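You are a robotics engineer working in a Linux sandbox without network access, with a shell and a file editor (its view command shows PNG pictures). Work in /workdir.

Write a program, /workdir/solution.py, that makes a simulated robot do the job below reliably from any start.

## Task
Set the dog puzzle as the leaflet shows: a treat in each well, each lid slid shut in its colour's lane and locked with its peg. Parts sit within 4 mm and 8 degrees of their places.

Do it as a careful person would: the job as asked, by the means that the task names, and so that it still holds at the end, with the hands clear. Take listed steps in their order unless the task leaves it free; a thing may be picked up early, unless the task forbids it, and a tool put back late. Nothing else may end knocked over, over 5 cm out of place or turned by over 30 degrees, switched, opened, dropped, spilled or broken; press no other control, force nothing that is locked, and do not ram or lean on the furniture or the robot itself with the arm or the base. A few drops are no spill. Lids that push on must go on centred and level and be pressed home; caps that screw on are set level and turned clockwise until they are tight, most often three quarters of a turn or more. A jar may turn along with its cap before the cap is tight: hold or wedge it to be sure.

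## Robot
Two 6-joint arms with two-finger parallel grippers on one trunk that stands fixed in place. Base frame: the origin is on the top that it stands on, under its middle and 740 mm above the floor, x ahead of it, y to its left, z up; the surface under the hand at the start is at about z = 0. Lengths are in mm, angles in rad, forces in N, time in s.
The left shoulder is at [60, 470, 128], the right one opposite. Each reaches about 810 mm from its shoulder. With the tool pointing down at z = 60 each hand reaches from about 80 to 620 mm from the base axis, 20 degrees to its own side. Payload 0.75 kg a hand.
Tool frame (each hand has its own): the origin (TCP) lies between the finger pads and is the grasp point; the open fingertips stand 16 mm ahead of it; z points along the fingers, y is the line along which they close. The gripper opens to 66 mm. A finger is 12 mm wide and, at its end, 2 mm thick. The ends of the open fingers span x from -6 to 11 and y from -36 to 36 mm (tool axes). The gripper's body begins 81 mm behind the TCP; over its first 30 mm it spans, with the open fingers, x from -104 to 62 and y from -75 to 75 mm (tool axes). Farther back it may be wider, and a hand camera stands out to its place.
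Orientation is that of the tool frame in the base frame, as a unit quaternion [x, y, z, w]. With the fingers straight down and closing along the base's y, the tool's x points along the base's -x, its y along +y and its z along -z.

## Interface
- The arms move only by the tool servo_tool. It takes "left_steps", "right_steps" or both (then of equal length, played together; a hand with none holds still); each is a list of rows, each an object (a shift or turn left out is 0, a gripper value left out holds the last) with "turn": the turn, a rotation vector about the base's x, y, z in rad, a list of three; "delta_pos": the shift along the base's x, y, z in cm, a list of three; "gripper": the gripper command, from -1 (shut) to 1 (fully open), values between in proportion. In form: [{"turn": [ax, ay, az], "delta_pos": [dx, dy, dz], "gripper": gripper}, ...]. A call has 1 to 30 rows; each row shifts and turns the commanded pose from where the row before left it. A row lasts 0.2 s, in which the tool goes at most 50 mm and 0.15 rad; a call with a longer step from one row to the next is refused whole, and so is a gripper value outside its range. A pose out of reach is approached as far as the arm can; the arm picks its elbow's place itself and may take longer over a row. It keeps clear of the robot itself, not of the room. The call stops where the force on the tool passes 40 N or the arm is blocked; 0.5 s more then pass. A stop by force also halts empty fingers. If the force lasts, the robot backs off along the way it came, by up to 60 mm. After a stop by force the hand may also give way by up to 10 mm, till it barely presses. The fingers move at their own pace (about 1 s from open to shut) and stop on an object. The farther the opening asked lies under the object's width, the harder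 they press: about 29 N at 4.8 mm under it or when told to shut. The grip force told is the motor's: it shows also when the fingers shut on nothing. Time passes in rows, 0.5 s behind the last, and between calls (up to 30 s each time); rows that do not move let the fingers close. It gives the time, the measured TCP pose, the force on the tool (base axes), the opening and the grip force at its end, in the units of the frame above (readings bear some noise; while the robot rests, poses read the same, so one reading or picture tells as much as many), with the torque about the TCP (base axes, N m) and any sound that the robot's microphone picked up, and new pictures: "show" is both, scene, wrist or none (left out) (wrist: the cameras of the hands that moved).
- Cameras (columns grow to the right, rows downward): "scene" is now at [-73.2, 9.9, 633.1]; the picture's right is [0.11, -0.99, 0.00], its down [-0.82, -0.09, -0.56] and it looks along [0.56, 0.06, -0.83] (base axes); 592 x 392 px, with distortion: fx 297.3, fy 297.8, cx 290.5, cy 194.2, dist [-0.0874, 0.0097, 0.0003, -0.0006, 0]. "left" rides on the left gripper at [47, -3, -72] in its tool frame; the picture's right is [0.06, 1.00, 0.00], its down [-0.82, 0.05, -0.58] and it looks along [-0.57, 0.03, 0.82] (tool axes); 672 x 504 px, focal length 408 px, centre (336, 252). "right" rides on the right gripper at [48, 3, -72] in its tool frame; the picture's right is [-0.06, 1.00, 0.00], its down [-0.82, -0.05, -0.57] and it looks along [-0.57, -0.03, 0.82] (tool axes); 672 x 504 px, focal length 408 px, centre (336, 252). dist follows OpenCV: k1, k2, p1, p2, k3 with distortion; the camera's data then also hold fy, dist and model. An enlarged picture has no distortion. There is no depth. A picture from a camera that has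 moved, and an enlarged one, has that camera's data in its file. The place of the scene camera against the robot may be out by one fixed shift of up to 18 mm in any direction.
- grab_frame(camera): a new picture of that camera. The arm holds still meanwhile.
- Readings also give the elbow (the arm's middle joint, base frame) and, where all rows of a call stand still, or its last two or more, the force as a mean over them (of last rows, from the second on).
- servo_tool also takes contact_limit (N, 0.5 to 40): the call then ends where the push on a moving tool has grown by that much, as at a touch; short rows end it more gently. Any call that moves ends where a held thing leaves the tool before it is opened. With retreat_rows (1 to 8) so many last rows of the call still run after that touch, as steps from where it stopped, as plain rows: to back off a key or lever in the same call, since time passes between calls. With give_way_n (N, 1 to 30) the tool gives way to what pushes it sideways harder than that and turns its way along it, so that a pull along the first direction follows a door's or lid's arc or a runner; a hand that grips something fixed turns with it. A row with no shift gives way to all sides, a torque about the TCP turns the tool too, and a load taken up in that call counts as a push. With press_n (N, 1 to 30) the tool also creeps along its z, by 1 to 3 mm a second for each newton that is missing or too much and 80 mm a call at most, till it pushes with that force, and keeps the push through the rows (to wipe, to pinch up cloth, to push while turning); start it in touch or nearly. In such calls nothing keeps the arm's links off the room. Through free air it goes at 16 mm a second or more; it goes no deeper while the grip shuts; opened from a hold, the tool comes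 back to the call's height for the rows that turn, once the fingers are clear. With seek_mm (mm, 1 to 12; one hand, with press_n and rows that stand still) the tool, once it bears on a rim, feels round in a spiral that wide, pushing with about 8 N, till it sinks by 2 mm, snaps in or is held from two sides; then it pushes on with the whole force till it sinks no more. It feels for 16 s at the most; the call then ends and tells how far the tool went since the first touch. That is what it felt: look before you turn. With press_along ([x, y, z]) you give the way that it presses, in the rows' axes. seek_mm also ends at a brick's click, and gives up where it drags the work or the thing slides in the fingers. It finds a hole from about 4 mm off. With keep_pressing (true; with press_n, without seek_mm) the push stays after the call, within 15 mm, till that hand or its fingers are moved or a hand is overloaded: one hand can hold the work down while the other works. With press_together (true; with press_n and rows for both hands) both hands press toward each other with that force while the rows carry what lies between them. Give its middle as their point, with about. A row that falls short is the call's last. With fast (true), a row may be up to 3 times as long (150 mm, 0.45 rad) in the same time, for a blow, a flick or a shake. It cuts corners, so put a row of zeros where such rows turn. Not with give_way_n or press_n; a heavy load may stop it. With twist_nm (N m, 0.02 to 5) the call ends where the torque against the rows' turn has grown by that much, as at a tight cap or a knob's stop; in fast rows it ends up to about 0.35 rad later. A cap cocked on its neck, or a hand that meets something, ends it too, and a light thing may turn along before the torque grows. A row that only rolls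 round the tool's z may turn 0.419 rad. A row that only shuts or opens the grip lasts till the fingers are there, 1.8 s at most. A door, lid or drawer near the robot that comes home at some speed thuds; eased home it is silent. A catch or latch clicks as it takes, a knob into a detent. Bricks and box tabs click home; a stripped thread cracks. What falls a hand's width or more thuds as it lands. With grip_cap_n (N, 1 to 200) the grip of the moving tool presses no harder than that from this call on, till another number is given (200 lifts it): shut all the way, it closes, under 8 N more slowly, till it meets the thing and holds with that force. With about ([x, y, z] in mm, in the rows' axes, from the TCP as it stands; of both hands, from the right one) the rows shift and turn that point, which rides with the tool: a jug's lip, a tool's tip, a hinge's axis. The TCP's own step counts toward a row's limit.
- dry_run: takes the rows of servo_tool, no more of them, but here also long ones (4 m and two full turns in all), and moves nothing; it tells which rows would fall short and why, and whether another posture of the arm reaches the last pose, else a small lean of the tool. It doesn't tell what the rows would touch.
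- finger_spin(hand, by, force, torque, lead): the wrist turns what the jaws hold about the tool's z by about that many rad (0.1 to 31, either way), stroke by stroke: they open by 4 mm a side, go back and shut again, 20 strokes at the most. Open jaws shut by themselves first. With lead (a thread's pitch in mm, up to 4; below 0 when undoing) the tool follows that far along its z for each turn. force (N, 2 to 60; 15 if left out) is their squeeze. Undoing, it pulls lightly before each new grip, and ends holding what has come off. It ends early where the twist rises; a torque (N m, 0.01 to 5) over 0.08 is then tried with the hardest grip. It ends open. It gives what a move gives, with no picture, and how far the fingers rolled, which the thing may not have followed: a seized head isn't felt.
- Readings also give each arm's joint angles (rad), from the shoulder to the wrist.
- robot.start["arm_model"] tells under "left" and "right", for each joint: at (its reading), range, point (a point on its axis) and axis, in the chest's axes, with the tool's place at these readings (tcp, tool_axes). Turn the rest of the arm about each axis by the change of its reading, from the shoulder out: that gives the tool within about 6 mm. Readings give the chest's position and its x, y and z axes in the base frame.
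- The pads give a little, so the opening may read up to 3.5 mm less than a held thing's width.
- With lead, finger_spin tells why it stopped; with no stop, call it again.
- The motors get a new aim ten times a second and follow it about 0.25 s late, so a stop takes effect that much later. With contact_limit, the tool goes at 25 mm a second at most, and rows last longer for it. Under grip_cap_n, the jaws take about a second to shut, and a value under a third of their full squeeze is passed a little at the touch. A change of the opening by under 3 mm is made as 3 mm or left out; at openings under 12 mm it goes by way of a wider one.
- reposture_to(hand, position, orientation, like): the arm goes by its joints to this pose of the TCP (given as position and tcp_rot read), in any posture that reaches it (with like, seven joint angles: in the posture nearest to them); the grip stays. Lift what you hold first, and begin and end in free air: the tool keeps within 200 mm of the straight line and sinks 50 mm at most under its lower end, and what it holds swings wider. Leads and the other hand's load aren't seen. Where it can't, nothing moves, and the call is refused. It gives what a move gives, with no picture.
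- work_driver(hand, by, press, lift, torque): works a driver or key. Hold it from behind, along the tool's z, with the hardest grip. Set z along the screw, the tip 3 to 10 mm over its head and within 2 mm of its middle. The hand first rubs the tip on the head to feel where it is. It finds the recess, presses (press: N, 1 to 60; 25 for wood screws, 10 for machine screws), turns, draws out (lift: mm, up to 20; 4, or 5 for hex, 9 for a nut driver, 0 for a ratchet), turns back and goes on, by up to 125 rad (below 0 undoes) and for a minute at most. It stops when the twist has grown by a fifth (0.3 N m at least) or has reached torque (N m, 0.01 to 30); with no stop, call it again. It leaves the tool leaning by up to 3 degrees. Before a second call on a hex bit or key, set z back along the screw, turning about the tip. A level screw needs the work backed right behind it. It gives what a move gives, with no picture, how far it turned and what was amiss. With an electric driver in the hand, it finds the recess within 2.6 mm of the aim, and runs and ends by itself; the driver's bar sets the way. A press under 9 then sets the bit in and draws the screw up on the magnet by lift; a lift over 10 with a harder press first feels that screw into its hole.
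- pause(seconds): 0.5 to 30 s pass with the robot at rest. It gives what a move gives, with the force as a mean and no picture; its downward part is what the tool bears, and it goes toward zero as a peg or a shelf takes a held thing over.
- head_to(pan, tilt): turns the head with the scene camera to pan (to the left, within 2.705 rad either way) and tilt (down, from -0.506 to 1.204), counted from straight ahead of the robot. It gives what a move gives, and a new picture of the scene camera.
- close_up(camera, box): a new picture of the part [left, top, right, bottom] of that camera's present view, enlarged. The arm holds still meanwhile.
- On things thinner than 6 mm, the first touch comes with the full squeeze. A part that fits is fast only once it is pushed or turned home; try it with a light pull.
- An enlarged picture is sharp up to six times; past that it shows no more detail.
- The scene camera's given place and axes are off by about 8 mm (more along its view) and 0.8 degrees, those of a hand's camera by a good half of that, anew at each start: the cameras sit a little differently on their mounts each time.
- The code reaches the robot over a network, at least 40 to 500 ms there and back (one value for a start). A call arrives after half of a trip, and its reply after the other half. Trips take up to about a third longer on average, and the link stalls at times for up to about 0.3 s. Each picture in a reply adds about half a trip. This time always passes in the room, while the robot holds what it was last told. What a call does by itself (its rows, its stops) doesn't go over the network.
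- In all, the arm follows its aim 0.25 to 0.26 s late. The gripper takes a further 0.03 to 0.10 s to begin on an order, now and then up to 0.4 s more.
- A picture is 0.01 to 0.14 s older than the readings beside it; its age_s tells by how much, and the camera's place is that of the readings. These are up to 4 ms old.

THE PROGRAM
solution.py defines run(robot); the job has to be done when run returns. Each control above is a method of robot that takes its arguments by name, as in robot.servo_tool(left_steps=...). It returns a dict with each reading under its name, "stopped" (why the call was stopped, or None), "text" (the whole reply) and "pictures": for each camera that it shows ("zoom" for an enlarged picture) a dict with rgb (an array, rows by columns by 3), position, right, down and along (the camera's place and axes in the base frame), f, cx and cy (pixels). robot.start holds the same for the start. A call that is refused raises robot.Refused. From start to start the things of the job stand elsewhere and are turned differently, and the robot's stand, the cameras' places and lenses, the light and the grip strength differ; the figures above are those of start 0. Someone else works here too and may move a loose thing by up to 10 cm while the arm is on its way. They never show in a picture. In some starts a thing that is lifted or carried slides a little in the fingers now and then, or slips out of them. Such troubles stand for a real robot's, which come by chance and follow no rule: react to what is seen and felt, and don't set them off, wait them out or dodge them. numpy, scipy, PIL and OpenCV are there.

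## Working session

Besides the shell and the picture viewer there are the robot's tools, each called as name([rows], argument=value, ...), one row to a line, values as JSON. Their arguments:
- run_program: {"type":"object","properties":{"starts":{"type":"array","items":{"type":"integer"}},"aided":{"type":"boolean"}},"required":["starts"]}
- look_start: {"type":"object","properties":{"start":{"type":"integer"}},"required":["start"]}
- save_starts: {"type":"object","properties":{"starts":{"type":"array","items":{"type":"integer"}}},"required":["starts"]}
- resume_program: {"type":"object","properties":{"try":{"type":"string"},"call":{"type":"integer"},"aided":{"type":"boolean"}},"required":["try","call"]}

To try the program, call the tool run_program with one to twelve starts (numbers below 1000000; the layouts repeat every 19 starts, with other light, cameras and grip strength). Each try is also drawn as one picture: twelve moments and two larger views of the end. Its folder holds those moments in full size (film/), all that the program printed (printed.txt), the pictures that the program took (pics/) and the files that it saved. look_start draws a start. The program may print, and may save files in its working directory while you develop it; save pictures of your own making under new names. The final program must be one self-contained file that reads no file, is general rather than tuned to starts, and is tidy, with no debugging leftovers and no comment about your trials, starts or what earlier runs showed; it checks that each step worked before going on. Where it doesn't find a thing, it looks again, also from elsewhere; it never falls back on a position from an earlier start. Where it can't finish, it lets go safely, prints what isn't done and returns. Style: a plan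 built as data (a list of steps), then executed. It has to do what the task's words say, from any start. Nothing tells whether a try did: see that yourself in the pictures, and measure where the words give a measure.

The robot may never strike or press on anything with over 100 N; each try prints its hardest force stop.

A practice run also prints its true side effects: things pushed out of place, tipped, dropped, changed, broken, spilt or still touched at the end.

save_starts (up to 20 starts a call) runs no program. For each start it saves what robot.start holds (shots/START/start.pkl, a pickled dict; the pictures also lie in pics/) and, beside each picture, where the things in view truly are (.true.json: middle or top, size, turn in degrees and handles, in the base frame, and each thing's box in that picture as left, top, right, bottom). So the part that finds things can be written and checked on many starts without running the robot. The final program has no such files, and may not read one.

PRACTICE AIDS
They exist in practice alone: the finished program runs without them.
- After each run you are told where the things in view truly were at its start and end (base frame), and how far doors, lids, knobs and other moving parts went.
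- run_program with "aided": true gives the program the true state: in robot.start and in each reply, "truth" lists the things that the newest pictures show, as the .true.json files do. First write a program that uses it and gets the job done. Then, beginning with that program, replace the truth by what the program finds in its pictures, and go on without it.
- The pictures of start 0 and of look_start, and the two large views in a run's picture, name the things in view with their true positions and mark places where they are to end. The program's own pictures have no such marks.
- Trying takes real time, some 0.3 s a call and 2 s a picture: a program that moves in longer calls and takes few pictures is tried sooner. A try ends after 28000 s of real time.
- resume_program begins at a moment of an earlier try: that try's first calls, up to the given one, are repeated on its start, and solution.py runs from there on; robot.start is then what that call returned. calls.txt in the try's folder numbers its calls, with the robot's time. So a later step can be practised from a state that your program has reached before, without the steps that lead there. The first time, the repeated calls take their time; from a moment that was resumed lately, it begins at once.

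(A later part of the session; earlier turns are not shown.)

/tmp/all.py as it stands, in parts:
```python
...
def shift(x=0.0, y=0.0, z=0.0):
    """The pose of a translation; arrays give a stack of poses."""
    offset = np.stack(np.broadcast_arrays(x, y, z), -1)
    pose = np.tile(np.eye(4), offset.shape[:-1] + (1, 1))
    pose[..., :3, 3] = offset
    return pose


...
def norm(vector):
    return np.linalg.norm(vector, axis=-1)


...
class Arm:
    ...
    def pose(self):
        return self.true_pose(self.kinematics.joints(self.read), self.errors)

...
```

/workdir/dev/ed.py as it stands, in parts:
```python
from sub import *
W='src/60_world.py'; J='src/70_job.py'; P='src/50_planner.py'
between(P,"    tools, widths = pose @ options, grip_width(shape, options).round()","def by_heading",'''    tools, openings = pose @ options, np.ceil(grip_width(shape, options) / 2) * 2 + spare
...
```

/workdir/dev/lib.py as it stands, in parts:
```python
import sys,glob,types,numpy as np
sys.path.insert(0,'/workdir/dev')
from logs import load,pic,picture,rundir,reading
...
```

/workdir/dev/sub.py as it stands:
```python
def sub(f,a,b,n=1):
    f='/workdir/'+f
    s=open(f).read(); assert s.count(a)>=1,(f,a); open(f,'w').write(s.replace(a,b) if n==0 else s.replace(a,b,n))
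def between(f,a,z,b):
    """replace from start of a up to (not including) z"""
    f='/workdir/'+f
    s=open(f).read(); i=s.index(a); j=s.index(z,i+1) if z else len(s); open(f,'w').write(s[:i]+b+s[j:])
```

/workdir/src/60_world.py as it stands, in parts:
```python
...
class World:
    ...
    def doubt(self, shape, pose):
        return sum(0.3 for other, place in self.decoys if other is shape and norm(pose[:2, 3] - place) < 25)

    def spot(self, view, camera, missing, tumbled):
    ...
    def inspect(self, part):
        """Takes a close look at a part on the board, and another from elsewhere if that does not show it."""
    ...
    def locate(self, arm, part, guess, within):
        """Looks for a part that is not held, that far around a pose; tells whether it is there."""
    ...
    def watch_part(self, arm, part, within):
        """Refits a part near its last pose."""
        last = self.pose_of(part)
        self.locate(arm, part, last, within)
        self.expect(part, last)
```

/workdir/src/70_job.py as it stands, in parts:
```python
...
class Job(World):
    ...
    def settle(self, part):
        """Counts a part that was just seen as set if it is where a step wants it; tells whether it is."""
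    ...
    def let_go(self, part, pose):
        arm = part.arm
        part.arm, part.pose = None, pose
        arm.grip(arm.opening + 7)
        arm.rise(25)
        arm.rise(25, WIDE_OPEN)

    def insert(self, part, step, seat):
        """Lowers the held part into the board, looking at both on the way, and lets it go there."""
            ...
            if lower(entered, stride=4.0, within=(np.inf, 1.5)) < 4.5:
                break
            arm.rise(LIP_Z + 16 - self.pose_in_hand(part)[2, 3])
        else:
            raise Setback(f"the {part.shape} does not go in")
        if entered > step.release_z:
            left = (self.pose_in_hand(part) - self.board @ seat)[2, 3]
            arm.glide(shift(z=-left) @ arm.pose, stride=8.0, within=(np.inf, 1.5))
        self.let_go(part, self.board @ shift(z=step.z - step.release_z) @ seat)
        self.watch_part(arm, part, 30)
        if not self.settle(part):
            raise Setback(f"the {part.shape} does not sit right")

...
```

```bash
cd /workdir/dev; cat > /tmp/e.py <<'EOF'
import sys; sys.path.insert(0,'/workdir/dev')
from sub import *
sub('src/60_world.py','''        return sum(0.3 for other, place in self.decoys if other is shape and norm(pose[:2, 3] - place) < 25)
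''','''        """Counts against a patch of colour that may lie beyond the table's side, or that has misled before."""
        misled = sum(other is shape and norm(pose[:2, 3] - place) < 25 for other, place in self.decoys)
        return 0.3 * misled + 0.15 * (abs(pose[1, 3]) > 500)
''')
sub('src/70_job.py','''        self.let_go(part, self.board @ shift(z=step.z - step.release_z) @ seat)
        self.watch_part(arm, part, 30)
        if not self.settle(part):
''','''        rest = self.board @ shift(z=step.z - step.release_z) @ seat
        self.let_go(part, rest)
        if not self.locate(arm, part, rest, 30):
            part.pose = rest
            arm.mishaps.append(arm.goal)
            self.inspect(part)
        if not self.settle(part):
''')
EOF
python /tmp/e.py; cd ..; awk 'length>120{print FILENAME":"FNR": "length}' src/*.py; grep -c . dev/ov.txt; head -30 dev/ov.txt; cat dev/t_plan.py | head -60
```

```text
src/30_vision.py:209: 121
src/35_finding.py:64: 121
src/40_arm.py:164: 124
src/40_arm.py:236: 124
src/50_planner.py:61: 125
src/50_planner.py:78: 133
src/60_world.py:53: 128
src/60_world.py:63: 122
src/60_world.py:99: 121
src/60_world.py:143: 122
src/60_world.py:188: 124
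src/60_world.py:229: 127
src/70_job.py:127: 121
src/70_job.py:166: 127
src/70_job.py:185: 126
src/70_job.py:269: 124
src/70_job.py:427: 130
303
== 0 [0.2, -0.1, 128.0] [0.113, 0.974] [-73.2   9.9 633.1] 297.3 (392, 592, 3) 407.5 [325.9, 137.4, 246.7] [331.0, -121.4, 220.9]
    blue sliding lid [135.0, 270.0, 16.0] [50.0, 60.0, 31.0] -102.0 0 [0.0, 31.0]
    dog puzzle board [366.0, -55.0, 21.0] [312.0, 184.0, 42.0] -100.0 0 [0.0, 42.0]
    dog treat [376.0, -308.0, 12.0] [26.0, 26.0, 16.0] -124.0 0 [4.0, 20.0]
    dog treat [343.0, -358.0, 12.0] [26.0, 26.0, 16.0] -124.0 0 [4.0, 20.0]
    dog treat [426.0, -341.0, 12.0] [26.0, 26.0, 16.0] -124.0 0 [4.0, 20.0]
    dog treat [392.0, -391.0, 12.0] [26.0, 26.0, 16.0] -124.0 0 [4.0, 20.0]
    green sliding lid [194.0, 104.0, 16.0] [50.0, 60.0, 31.0] 29.0 0 [0.0, 31.0]
    leaflet [646.0, 12.0, 133.0] [420.0, 193.0, 265.0] -97.0 0 [0.0, 265.0]
    oval peg [386.0, 209.0, 26.0] [31.0, 17.0, 52.0] -101.0 0 [0.0, 52.0]
    red sliding lid [547.0, 329.0, 16.0] [50.0, 60.0, 31.0] 119.0 0 [0.0, 31.0]
    round peg [95.0, -77.0, 26.0] [24.0, 24.0, 52.0] -64.0 0 [0.0, 52.0]
    six-sided peg [135.0, -152.0, 26.0] [23.0, 27.0, 52.0] 75.0 0 [0.0, 52.0]
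    square peg [296.0, 231.0, 26.0] [22.0, 22.0, 52.0] -22.0 0 [0.0, 52.0]
    treat dish [384.0, -349.0, 4.0] [140.0, 140.0, 8.0] -124.0 0 [0.0, 8.0]
    yellow sliding lid [178.0, -65.0, 16.0] [50.0, 60.0, 31.0] -33.0 0 [0.0, 31.0]
== 1 [0.1, 0.0, 128.0] [0.246, 1.143] [-90.4  17.4 619.5] 272.4 (392, 592, 3) 407.5 [298.8, 293.8, 310.2] [394.8, -469.8, 202.3]
    blue sliding lid [384.0, 376.0, 16.0] [50.0, 60.0, 31.0] -124.0 0 [0.0, 31.0]
    dog puzzle board [325.0, 127.0, 21.0] [312.0, 184.0, 42.0] -89.0 0 [0.0, 42.0]
    dog treat [333.0, -144.0, 12.0] [26.0, 26.0, 16.0] -59.0 0 [4.0, 20.0]
    dog treat [364.0, -196.0, 12.0] [26.0, 26.0, 16.0] -59.0 0 [4.0, 20.0]
    dog treat [385.0, -113.0, 12.0] [26.0, 26.0, 16.0] -59.0 0 [4.0, 20.0]
    dog treat [415.0, -165.0, 12.0] [26.0, 26.0, 16.0] -59.0 0 [4.0, 20.0]
    green sliding lid [439.0, 488.0, 16.0] [50.0, 60.0, 31.0] -81.0 0 [0.0, 31.0]
    leaflet [569.0, 204.0, 133.0] [420.0, 193.0, 265.0] -96.0 0 [0.0, 265.0]
    oval peg [217.0, 528.0, 26.0] [31.0, 17.0, 52.0] 107.0 0 [0.0, 52.0]
    red sliding lid [207.0, 349.0, 16.0] [50.0, 60.0, 31.0] 61.0 0 [0.0, 31.0]
    round peg [148.0, -213.0, 26.0] [24.0, 24.0, 52.0] 40.0 0 [0.0, 52.0]
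    six-sided peg [436.0, -288.0, 26.0] [23.0, 27.0, 52.0] 102.0 0 [0.0, 52.0]
    square peg [311.0, 399.0, 26.0] [22.0, 22.0, 52.0] 78.0 0 [0.0, 52.0]
from lib import *
import pickle,json,time
def setup(i):
    st=pickle.load(open(f'../shots/{i}/start.pkl','rb'));tr=json.load(open(glob.glob(f'../shots/{i}/pics/*scene.true.json')[0]))
    tr={'truth':list(tr.values())[-1] if isinstance(tr,dict) else tr}
    class R:
        start=st
        class Refused(Exception): pass
        def dry_run(**k): return {'text':''}
    j=Job(R,make_plan());j.park=lambda but=None:0;j.board=truth_pose(find(tr,'board'));t=find(tr,'leaflet');j.leaflet=truth_pose(t) if t else None
    for n,sh in NAMES.items():
        for p,t in zip([p for p in j.parts if p.shape is sh],[t for t in tr['truth'] if n in t['name']]): p.pose=truth_pose(t)
    j.dish=np.array(find(tr,'dish')['centre'][:2]);return j
def sim_step(j,p,st):
    s=''
    for k in range(4):
        arm,hold=j.plan_pick(p,st); lean=lean_of(p.pose@hold)
        p.arm,p.hold,p.pose=arm,hold,None; arm.reply=dict(arm.reply,**{arm.side+'_gripper_width':grip_width(p.shape,hold)-1})
        goals=j.release_pose(st)@turn(2,np.arange(st.shape.symmetry)*2*np.pi/st.shape.symmetry)
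        costs=j.costs_as_held(p,goals)+j.care_cost(arm,goals@hold)
        s+=f"{arm.side[0]}{lean/DEG:.0f}"
        if costs.min()<DIRECT_COST or costs.min()<j.best_stage(p,st)[0]:
            p.arm=None; return s+'/%.1f'%costs.min()
        c,p.pose=j.best_stage(p,st); p.arm=None
        if p.pose is None: return s+'NOROOM'
        s+='>'
    return s+'LOOP'
if __name__=='__main__':
  for i in (map(int,sys.argv[1:]) if sys.argv[1:] else range(19)):
    j=setup(i);s=f'{i}:';t0=time.time()
    for st in j.plan:
        if st.action=='slide_lid':
            [p for p in j.parts if p.shape is st.shape][0].seat=st.place;continue
        ps=[p for p in j.parts if p.shape is st.shape and p.seat is None and p.pose is not None]
        if not ps: s+=' ?';continue
        p=j.choose_part(st)
        try: s+=' '+sim_step(j,p,st)
        except Setback as e: s+=' FAIL'
        p.seat=st.place;p.pose=None;p.arm=None
    print(s,'%.0fs'%(time.time()-t0),flush=True)
```

```bash
cd /workdir/dev; cat t_scene.py; ls ../shots; awk '/peg|lid|treat /{for(i=1;i<=NF;i++) if($i ~ /^\[/){y=$(i+1); gsub(",","",y); if (y>480||y<-480) print; break}}' ov.txt
```

```text
from lib import *
import pickle,json,time
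names={'red sl':LIDS[RED],'blue sl':LIDS[BLUE],'yellow sl':LIDS[YELLOW],'green sl':LIDS[GREEN],'round':PEGS[RED],'square':PEGS[BLUE],'six':PEGS[YELLOW],'oval':PEGS[GREEN],'dog treat':TREAT}
for i in range(19):
    st=pickle.load(open(f'../shots/{i}/start.pkl','rb'));tr={'truth':json.load(open(glob.glob(f'../shots/{i}/pics/*scene.true.json')[0]))}
    if isinstance(tr['truth'],dict): tr['truth']=list(tr['truth'].values())[-1]
    p=st['pictures']['scene'];v=View(p,grey_of(p));C=v.read;t0=time.time()
    B=spot_board(v,C);Bt=truth_pose(find(tr,'board'));t1=time.time()
    s=f"{i} board {(B-Bt)[:2,3].round()} {wrap(2*(heading(B)-heading(Bt)))/2/DEG:.0f}"
    Lf=spot_leaflet(v,C);t=find(tr,'leaflet');t2=time.time()
    if t and Lf is not None: s+=f" leaf {(Lf-truth_pose(t))[:2,3].round()} {(heading(Lf)-heading(truth_pose(t)))/DEG:.0f}"
    else: s+=f' leaf {Lf is not None} {t is not None}'
    if Lf is not None: v.hide([LEAFLET],inverse(C)@Lf,1)
    for n,sh in names.items():
        T=[truth_pose(t) for t in tr['truth'] if n in t['name']]
        if sh is TREAT: v.hide([BOARD_CORNERS],inverse(C)@B,3)
        F=spot_parts(v,C,sh,lambda p:0,True)
        s+=' | '+n[:3]
        for sc,P in F[:(5 if sh is TREAT else 2)]:
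            d=min([norm((P-t)[:2,3]) for t in T],default=999)
            if d<45: s+=f" {sc:.2f}"+('L' if tilt(P)>.1 else '')
            elif sc>.2: s+=f" ({sc:.2f})"
        if sh.kind=='lid' and F and F[0][0]>.3: v.hide(sh.pieces,inverse(C)@F[0][1],1)
    print(s,'%.1f %.1f %.1f'%(t1-t0,t2-t1,time.time()-t2))
0
1
10
11
12
13
14
15
16
17
18
2
3
4
5
6
7
8
9
    dog treat [376.0, -308.0, 12.0] [26.0, 26.0, 16.0] -124.0 0 [4.0, 20.0]
    dog treat [343.0, -358.0, 12.0] [26.0, 26.0, 16.0] -124.0 0 [4.0, 20.0]
    dog treat [426.0, -341.0, 12.0] [26.0, 26.0, 16.0] -124.0 0 [4.0, 20.0]
    dog treat [392.0, -391.0, 12.0] [26.0, 26.0, 16.0] -124.0 0 [4.0, 20.0]
    six-sided peg [135.0, -152.0, 26.0] [23.0, 27.0, 52.0] 75.0 0 [0.0, 52.0]
    treat dish [384.0, -349.0, 4.0] [140.0, 140.0, 8.0] -124.0 0 [0.0, 8.0]
    dog treat [333.0, -144.0, 12.0] [26.0, 26.0, 16.0] -59.0 0 [4.0, 20.0]
    dog treat [364.0, -196.0, 12.0] [26.0, 26.0, 16.0] -59.0 0 [4.0, 20.0]
    dog treat [385.0, -113.0, 12.0] [26.0, 26.0, 16.0] -59.0 0 [4.0, 20.0]
    dog treat [415.0, -165.0, 12.0] [26.0, 26.0, 16.0] -59.0 0 [4.0, 20.0]
    green sliding lid [439.0, 488.0, 16.0] [50.0, 60.0, 31.0] -81.0 0 [0.0, 31.0]
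    oval peg [217.0, 528.0, 26.0] [31.0, 17.0, 52.0] 107.0 0 [0.0, 52.0]
    round peg [148.0, -213.0, 26.0] [24.0, 24.0, 52.0] 40.0 0 [0.0, 52.0]
    six-sided peg [436.0, -288.0, 26.0] [23.0, 27.0, 52.0] 102.0 0 [0.0, 52.0]
    treat dish [374.0, -155.0, 4.0] [140.0, 140.0, 8.0] -59.0 0 [0.0, 8.0]
    dog treat [377.0, -257.0, 12.0] [26.0, 26.0, 16.0] -97.0 0 [4.0, 20.0]
    dog treat [370.0, -317.0, 12.0] [26.0, 26.0, 16.0] -97.0 0 [4.0, 20.0]
    dog treat [437.0, -264.0, 12.0] [26.0, 26.0, 16.0] -97.0 0 [4.0, 20.0]
    dog treat [430.0, -324.0, 12.0] [26.0, 26.0, 16.0] -97.0 0 [4.0, 20.0]
    round peg [160.0, -174.0, 26.0] [24.0, 24.0, 52.0] 167.0 0 [0.0, 52.0]
    six-sided peg [298.0, -176.0, 26.0] [23.0, 27.0, 52.0] -93.0 0 [0.0, 52.0]
    treat dish [403.0, -291.0, 4.0] [140.0, 140.0, 8.0] -97.0 0 [0.0, 8.0]
    blue sliding lid [291.0, 490.0, 16.0] [50.0, 60.0, 31.0] 17.0 0 [0.0, 31.0]
    dog treat [326.0, -209.0, 12.0] [26.0, 26.0, 16.0] -74.0 0 [4.0, 20.0]
    dog treat [342.0, -266.0, 12.0] [26.0, 26.0, 16.0] -74.0 0 [4.0, 20.0]
    dog treat [383.0, -192.0, 12.0] [26.0, 26.0, 16.0] -74.0 0 [4.0, 20.0]
    dog treat [400.0, -250.0, 12.0] [26.0, 26.0, 16.0] -74.0 0 [4.0, 20.0]
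    oval peg [177.0, -1.0, 26.0] [31.0, 17.0, 52.0] 75.0 0 [0.0, 52.0]
    round peg [188.0, -115.0, 26.0] [24.0, 24.0, 52.0] 54.0 0 [0.0, 52.0]
    six-sided peg [484.0, -149.0, 26.0] [23.0, 27.0, 52.0] 50.0 0 [0.0, 52.0]
    treat dish [363.0, -229.0, 4.0] [140.0, 140.0, 8.0] -74.0 0 [0.0, 8.0]
    yellow sliding lid [171.0, 85.0, 16.0] [50.0, 60.0, 31.0] -154.0 0 [0.0, 31.0]
    dog treat [285.0, -238.0, 12.0] [26.0, 26.0, 16.0] -86.0 0 [4.0, 20.0]
    dog treat [290.0, -298.0, 12.0] [26.0, 26.0, 16.0] -86.0 0 [4.0, 20.0]
    dog treat [345.0, -233.0, 12.0] [26.0, 26.0, 16.0] -86.0 0 [4.0, 20.0]
    dog treat [349.0, -293.0, 12.0] [26.0, 26.0, 16.0] -86.0 0 [4.0, 20.0]
    round peg [439.0, -208.0, 26.0] [24.0, 24.0, 52.0] -114.0 0 [0.0, 52.0]
    six-sided peg [47.0, -108.0, 26.0] [23.0, 27.0, 52.0] -42.0 0 [0.0, 52.0]
    treat dish [317.0, -266.0, 4.0] [140.0, 140.0, 8.0] -86.0 0 [0.0, 8.0]
    dog treat [329.0, -245.0, 12.0] [26.0, 26.0, 16.0] -116.0 0 [4.0, 20.0]
    dog treat [303.0, -299.0, 12.0] [26.0, 26.0, 16.0] -116.0 0 [4.0, 20.0]
    dog treat [383.0, -272.0, 12.0] [26.0, 26.0, 16.0] -116.0 0 [4.0, 20.0]
    dog treat [357.0, -326.0, 12.0] [26.0, 26.0, 16.0] -116.0 0 [4.0, 20.0]
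    green sliding lid [55.0, 94.0, 16.0] [50.0, 60.0, 31.0] 66.0 0 [0.0, 31.0]
    round peg [383.0, -108.0, 26.0] [24.0, 24.0, 52.0] 158.0 0 [0.0, 52.0]
    six-sided peg [97.0, -43.0, 26.0] [23.0, 27.0, 52.0] -79.0 0 [0.0, 52.0]
    treat dish [343.0, -285.0, 4.0] [140.0, 140.0, 8.0] -116.0 0 [0.0, 8.0]
    dog treat [201.0, -269.0, 12.0] [26.0, 26.0, 16.0] -80.0 0 [4.0, 20.0]
    dog treat [212.0, -328.0, 12.0] [26.0, 26.0, 16.0] -80.0 0 [4.0, 20.0]
    dog treat [260.0, -259.0, 12.0] [26.0, 26.0, 16.0] -80.0 0 [4.0, 20.0]
    dog treat [271.0, -318.0, 12.0] [26.0, 26.0, 16.0] -80.0 0 [4.0, 20.0]
    six-sided peg [119.0, -294.0, 26.0] [23.0, 27.0, 52.0] -102.0 0 [0.0, 52.0]
    treat dish [236.0, -294.0, 4.0] [140.0, 140.0, 8.0] -80.0 0 [0.0, 8.0]
    dog treat [265.0, -191.0, 12.0] [26.0, 26.0, 16.0] -87.0 0 [4.0, 20.0]
    dog treat [269.0, -251.0, 12.0] [26.0, 26.0, 16.0] -87.0 0 [4.0, 20.0]
    dog treat [325.0, -188.0, 12.0] [26.0, 26.0, 16.0] -87.0 0 [4.0, 20.0]
    dog treat [328.0, -248.0, 12.0] [26.0, 26.0, 16.0] -87.0 0 [4.0, 20.0]
    round peg [517.0, -146.0, 26.0] [24.0, 24.0, 52.0] 109.0 0 [0.0, 52.0]
    treat dish [297.0, -220.0, 4.0] [140.0, 140.0, 8.0] -87.0 0 [0.0, 8.0]
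    dog treat [344.0, -338.0, 12.0] [26.0, 26.0, 16.0] -81.0 0 [4.0, 20.0]
    dog treat [354.0, -397.0, 12.0] [26.0, 26.0, 16.0] -81.0 0 [4.0, 20.0]
    dog treat [404.0, -329.0, 12.0] [26.0, 26.0, 16.0] -81.0 0 [4.0, 20.0]
    dog treat [413.0, -388.0, 12.0] [26.0, 26.0, 16.0] -81.0 0 [4.0, 20.0]
    round peg [119.0, -220.0, 26.0] [24.0, 24.0, 52.0] 95.0 0 [0.0, 52.0]
    six-sided peg [123.0, -44.0, 26.0] [23.0, 27.0, 52.0] -174.0 0 [0.0, 52.0]
    treat dish [379.0, -363.0, 4.0] [140.0, 140.0, 8.0] -81.0 0 [0.0, 8.0]
    dog treat [363.0, -334.0, 12.0] [26.0, 26.0, 16.0] -99.0 0 [4.0, 20.0]
    dog treat [353.0, -393.0, 12.0] [26.0, 26.0, 16.0] -99.0 0 [4.0, 20.0]
    dog treat [422.0, -344.0, 12.0] [26.0, 26.0, 16.0] -99.0 0 [4.0, 20.0]
    dog treat [412.0, -403.0, 12.0] [26.0, 26.0, 16.0] -99.0 0 [4.0, 20.0]
    green sliding lid [253.0, 82.0, 16.0] [50.0, 60.0, 31.0] -126.0 0 [0.0, 31.0]
    round peg [132.0, -110.0, 26.0] [24.0, 24.0, 52.0] -86.0 0 [0.0, 52.0]
    six-sided peg [238.0, -332.0, 26.0] [23.0, 27.0, 52.0] 112.0 0 [0.0, 52.0]
    square peg [345.0, 97.0, 26.0] [22.0, 22.0, 52.0] -111.0 0 [0.0, 52.0]
    treat dish [388.0, -368.0, 4.0] [140.0, 140.0, 8.0] -99.0 0 [0.0, 8.0]
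    dog treat [281.0, -303.0, 12.0] [26.0, 26.0, 16.0] -81.0 0 [4.0, 20.0]
    dog treat [290.0, -362.0, 12.0] [26.0, 26.0, 16.0] -81.0 0 [4.0, 20.0]
    dog treat [340.0, -294.0, 12.0] [26.0, 26.0, 16.0] -81.0 0 [4.0, 20.0]
    dog treat [350.0, -353.0, 12.0] [26.0, 26.0, 16.0] -81.0 0 [4.0, 20.0]
    green sliding lid [138.0, 94.0, 16.0] [50.0, 60.0, 31.0] -77.0 0 [0.0, 31.0]
    round peg [189.0, -291.0, 26.0] [24.0, 24.0, 52.0] -19.0 0 [0.0, 52.0]
    six-sided peg [476.0, -142.0, 26.0] [23.0, 27.0, 52.0] 167.0 0 [0.0, 52.0]
    treat dish [315.0, -328.0, 4.0] [140.0, 140.0, 8.0] -81.0 0 [0.0, 8.0]
    dog treat [354.0, -341.0, 12.0] [26.0, 26.0, 16.0] -85.0 0 [4.0, 20.0]
    dog treat [360.0, -400.0, 12.0] [26.0, 26.0, 16.0] -85.0 0 [4.0, 20.0]
    dog treat [414.0, -335.0, 12.0] [26.0, 26.0, 16.0] -85.0 0 [4.0, 20.0]
    dog treat [419.0, -395.0, 12.0] [26.0, 26.0, 16.0] -85.0 0 [4.0, 20.0]
    green sliding lid [501.0, -28.0, 16.0] [50.0, 60.0, 31.0] 6.0 0 [0.0, 31.0]
    oval peg [174.0, -169.0, 26.0] [31.0, 17.0, 52.0] 143.0 0 [0.0, 52.0]
    red sliding lid [116.0, -17.0, 16.0] [50.0, 60.0, 31.0] 48.0 0 [0.0, 31.0]
    round peg [270.0, -376.0, 26.0] [24.0, 24.0, 52.0] -54.0 0 [0.0, 52.0]
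    six-sided peg [520.0, -304.0, 26.0] [23.0, 27.0, 52.0] 81.0 0 [0.0, 52.0]
    square peg [216.0, 76.0, 26.0] [22.0, 22.0, 52.0] -104.0 0 [0.0, 52.0]
    treat dish [387.0, -368.0, 4.0] [140.0, 140.0, 8.0] -85.0 0 [0.0, 8.0]
    dog treat [301.0, -215.0, 12.0] [26.0, 26.0, 16.0] -118.0 0 [4.0, 20.0]
    dog treat [273.0, -268.0, 12.0] [26.0, 26.0, 16.0] -118.0 0 [4.0, 20.0]
    dog treat [354.0, -243.0, 12.0] [26.0, 26.0, 16.0] -118.0 0 [4.0, 20.0]
    dog treat [326.0, -296.0, 12.0] [26.0, 26.0, 16.0] -118.0 0 [4.0, 20.0]
    round peg [415.0, -116.0, 26.0] [24.0, 24.0, 52.0] -133.0 0 [0.0, 52.0]
    six-sided peg [481.0, -251.0, 26.0] [23.0, 27.0, 52.0] 34.0 0 [0.0, 52.0]
    treat dish [313.0, -256.0, 4.0] [140.0, 140.0, 8.0] -118.0 0 [0.0, 8.0]
    dog treat [385.0, -311.0, 12.0] [26.0, 26.0, 16.0] -92.0 0 [4.0, 20.0]
    dog treat [383.0, -371.0, 12.0] [26.0, 26.0, 16.0] -92.0 0 [4.0, 20.0]
    dog treat [445.0, -313.0, 12.0] [26.0, 26.0, 16.0] -92.0 0 [4.0, 20.0]
    dog treat [443.0, -373.0, 12.0] [26.0, 26.0, 16.0] -92.0 0 [4.0, 20.0]
    oval peg [406.0, 81.0, 26.0] [31.0, 17.0, 52.0] -127.0 0 [0.0, 52.0]
    round peg [289.0, -359.0, 26.0] [24.0, 24.0, 52.0] -25.0 0 [0.0, 52.0]
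    six-sided peg [520.0, -275.0, 26.0] [23.0, 27.0, 52.0] -178.0 0 [0.0, 52.0]
    treat dish [414.0, -342.0, 4.0] [140.0, 140.0, 8.0] -92.0 0 [0.0, 8.0]
    dog treat [246.0, -295.0, 12.0] [26.0, 26.0, 16.0] -91.0 0 [4.0, 20.0]
    dog treat [245.0, -355.0, 12.0] [26.0, 26.0, 16.0] -91.0 0 [4.0, 20.0]
    dog treat [306.0, -296.0, 12.0] [26.0, 26.0, 16.0] -91.0 0 [4.0, 20.0]
    dog treat [305.0, -356.0, 12.0] [26.0, 26.0, 16.0] -91.0 0 [4.0, 20.0]
    round peg [184.0, -137.0, 26.0] [24.0, 24.0, 52.0] -77.0 0 [0.0, 52.0]
    six-sided peg [512.0, -143.0, 26.0] [23.0, 27.0, 52.0] -156.0 0 [0.0, 52.0]
    treat dish [276.0, -326.0, 4.0] [140.0, 140.0, 8.0] -91.0 0 [0.0, 8.0]
    yellow sliding lid [503.0, 82.0, 16.0] [50.0, 60.0, 31.0] -34.0 0 [0.0, 31.0]
    dog treat [315.0, -298.0, 12.0] [26.0, 26.0, 16.0] -77.0 0 [4.0, 20.0]
    dog treat [328.0, -356.0, 12.0] [26.0, 26.0, 16.0] -77.0 0 [4.0, 20.0]
    dog treat [373.0, -284.0, 12.0] [26.0, 26.0, 16.0] -77.0 0 [4.0, 20.0]
    dog treat [387.0, -342.0, 12.0] [26.0, 26.0, 16.0] -77.0 0 [4.0, 20.0]
    round peg [204.0, -359.0, 26.0] [24.0, 24.0, 52.0] 97.0 0 [0.0, 52.0]
    six-sided peg [514.0, -296.0, 26.0] [23.0, 27.0, 52.0] 160.0 0 [0.0, 52.0]
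    square peg [195.0, -21.0, 26.0] [22.0, 22.0, 52.0] -103.0 0 [0.0, 52.0]
    treat dish [351.0, -320.0, 4.0] [140.0, 140.0, 8.0] -77.0 0 [0.0, 8.0]
    dog treat [392.0, -231.0, 12.0] [26.0, 26.0, 16.0] -71.0 0 [4.0, 20.0]
    dog treat [412.0, -288.0, 12.0] [26.0, 26.0, 16.0] -71.0 0 [4.0, 20.0]
    dog treat [449.0, -212.0, 12.0] [26.0, 26.0, 16.0] -71.0 0 [4.0, 20.0]
    dog treat [469.0, -268.0, 12.0] [26.0, 26.0, 16.0] -71.0 0 [4.0, 20.0]
    round peg [303.0, -182.0, 26.0] [24.0, 24.0, 52.0] 106.0 0 [0.0, 52.0]
    six-sided peg [116.0, -125.0, 26.0] [23.0, 27.0, 52.0] -58.0 0 [0.0, 52.0]
    treat dish [430.0, -250.0, 4.0] [140.0, 140.0, 8.0] -71.0 0 [0.0, 8.0]
    dog treat [307.0, -289.0, 12.0] [26.0, 26.0, 16.0] -103.0 0 [4.0, 20.0]
    dog treat [293.0, -347.0, 12.0] [26.0, 26.0, 16.0] -103.0 0 [4.0, 20.0]
    dog treat [365.0, -303.0, 12.0] [26.0, 26.0, 16.0] -103.0 0 [4.0, 20.0]
    dog treat [352.0, -361.0, 12.0] [26.0, 26.0, 16.0] -103.0 0 [4.0, 20.0]
    round peg [188.0, -175.0, 26.0] [24.0, 24.0, 52.0] -147.0 0 [0.0, 52.0]
    six-sided peg [323.0, -199.0, 26.0] [23.0, 27.0, 52.0] -63.0 0 [0.0, 52.0]
    treat dish [329.0, -325.0, 4.0] [140.0, 140.0, 8.0] -103.0 0 [0.0, 8.0]
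    dog treat [325.0, -173.0, 12.0] [26.0, 26.0, 16.0] -94.0 0 [4.0, 20.0]
    dog treat [321.0, -233.0, 12.0] [26.0, 26.0, 16.0] -94.0 0 [4.0, 20.0]
    dog treat [385.0, -177.0, 12.0] [26.0, 26.0, 16.0] -94.0 0 [4.0, 20.0]
    dog treat [381.0, -237.0, 12.0] [26.0, 26.0, 16.0] -94.0 0 [4.0, 20.0]
    round peg [469.0, -221.0, 26.0] [24.0, 24.0, 52.0] -168.0 0 [0.0, 52.0]
    six-sided peg [144.0, -319.0, 26.0] [23.0, 27.0, 52.0] -10.0 0 [0.0, 52.0]
    treat dish [353.0, -205.0, 4.0] [140.0, 140.0, 8.0] -94.0 0 [0.0, 8.0]
```

```bash
cd /workdir; for f in src/*.py; do awk 'length>120{print FILENAME":"FNR": "$0}' $f; done; for f in src/*.py; do echo "== $f"; tail -c 60 $f | od -c | tail -3; done | head -50
```

```text
src/30_vision.py:209:         wood = cv2.morphologyEx(np.isin(view.labels, (WOOD, BROWN)).astype(np.float32), cv2.MORPH_CLOSE, np.ones((3, 3)))
src/35_finding.py:64:             cv2.fillConvexPoly(inside, np.rint(((polygon - middle) * scale + side / 2) * 8).astype(np.int32), 1, shift=3)
src/40_arm.py:164:             goal = about(transform(goal, tip), from_vector(np.r_[np.cross(lever, aside) / (lever @ lever), 0, 0, 0])) @ goal
src/40_arm.py:236:         return np.concatenate([sighting.misfit(errors[sighting.arm], pose) for sighting in sightings] + [values / expected])
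src/50_planner.py:61:     return sum(2.0 * (norm(tools[..., :2, 3] - pose[:2, 3]) < 50) * ((tools[..., :3, :3] * pose[:3, :3]).sum((-1, -2)) > 2.8)
src/50_planner.py:78:     seen = (np.abs(points[..., 0]) < 0.8 * points[..., 2]) & (np.abs(points[..., 1] + 0.28 * points[..., 2]) < 0.32 * points[..., 2])
src/60_world.py:53:         solids = [solid(prism(disc(radius), 0, top, (0, 0)), np.eye(4), 12) for radius, top in ((54, 32), (38, 115), (21, 700))]
src/60_world.py:63:                 solids += [solid(piece, self.pose_of(part), 6 if part.seat is None else 2) for piece in part.shape.pieces]
src/60_world.py:99:         """Finds board and leaflet with the scene camera; gives the camera's read pose and the board's pose before it."""
src/60_world.py:143:                            for score, pose in spot_parts(view, camera, shape, self.floor, tumbled and shape is not TREAT)]
src/60_world.py:188:             spots += sorted(grid([40, 220, 400, 560], np.arange(-450, 451, 180), [0]), key=lambda spot: norm(spot - middle))
src/60_world.py:229:                 errors, pose, worse = calibrate(self.arms, sightings + own + [sighting], board) if sighting else (0, 0, np.inf)
src/70_job.py:127:         """Lifts the hands clear and looks over the table afresh; notes a lost load and lets go of one that is caught."""
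src/70_job.py:166:         toward = min((body * [1, 1, 0] - tool[:3, 3] * [1, 1, 0] for body in (np.zeros(3), arm.kinematics.shoulder)), key=norm)
src/70_job.py:185:                                 + self.care_cost(arm, pose @ holds(GRIP_HEIGHT[shape.kind])))[::YAWS // shape.symmetry].min(0)
src/70_job.py:269:         return work_cost(part.arm, goals @ part.hold, lift_over(goals[0]), part.arm.opening + 7, self.solids(but=part), 2.0)
src/70_job.py:427:         lid.seat = shift(LANE_X[step.lane], transform(inverse(self.board), (arm.pose @ inverse(pushes[index]))[:3, 3])[1], DECK_Z)
== src/00_head.py
0000040   t   r   a   n   s   f   o   r   m       i   m   p   o   r   t
0000060       R   o   t   a   t   i   o   n  \n  \n  \n
0000074
== src/10_geometry.py
0000040   .   ,       :   3   ,       2   ]       -       s   e   l   f
0000060   .   s   h   o   u   l   d   e   r  \n  \n  \n
0000074
== src/20_models.py
0000040   ]   ,       [   *   B   O   A   R   D   _   H   A   L   F   ,
0000060       L   I   P   _   Z   ]   )   )  \n  \n  \n
0000074
== src/30_vision.py
0000040   h   e   d       -       0   .   3       *       f   i   t   .
0000060   e   x   p   e   c   t   e   d   )  \n  \n  \n
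0000074
== src/35_finding.py
0000040   d   ,       k   e   y   =   f   i   r   s   t   ,       r   e
0000060   v   e   r   s   e   =   T   r   u   e   )  \n
0000074
== src/40_arm.py
0000040   e   s   u   l   t   .   x   )   ,       2       *       r   e
0000060   s   u   l   t   .   c   o   s   t  \n  \n  \n
0000074
== src/50_planner.py
0000040   a   x   (   o   p   t   i   o   n   s   ,       k   e   y   =
0000060   f   i   r   s   t   )   [   1   ]  \n  \n  \n
0000074
== src/60_world.py
0000040           s   e   l   f   .   e   x   p   e   c   t   (   p   a
0000060   r   t   ,       l   a   s   t   )  \n  \n  \n
0000074
== src/70_job.py
0000040       e   l   s   e       "   T   h   e       p   u   z   z   l
0000060   e       i   s       s   e   t   .   "   )  \n
0000074
```

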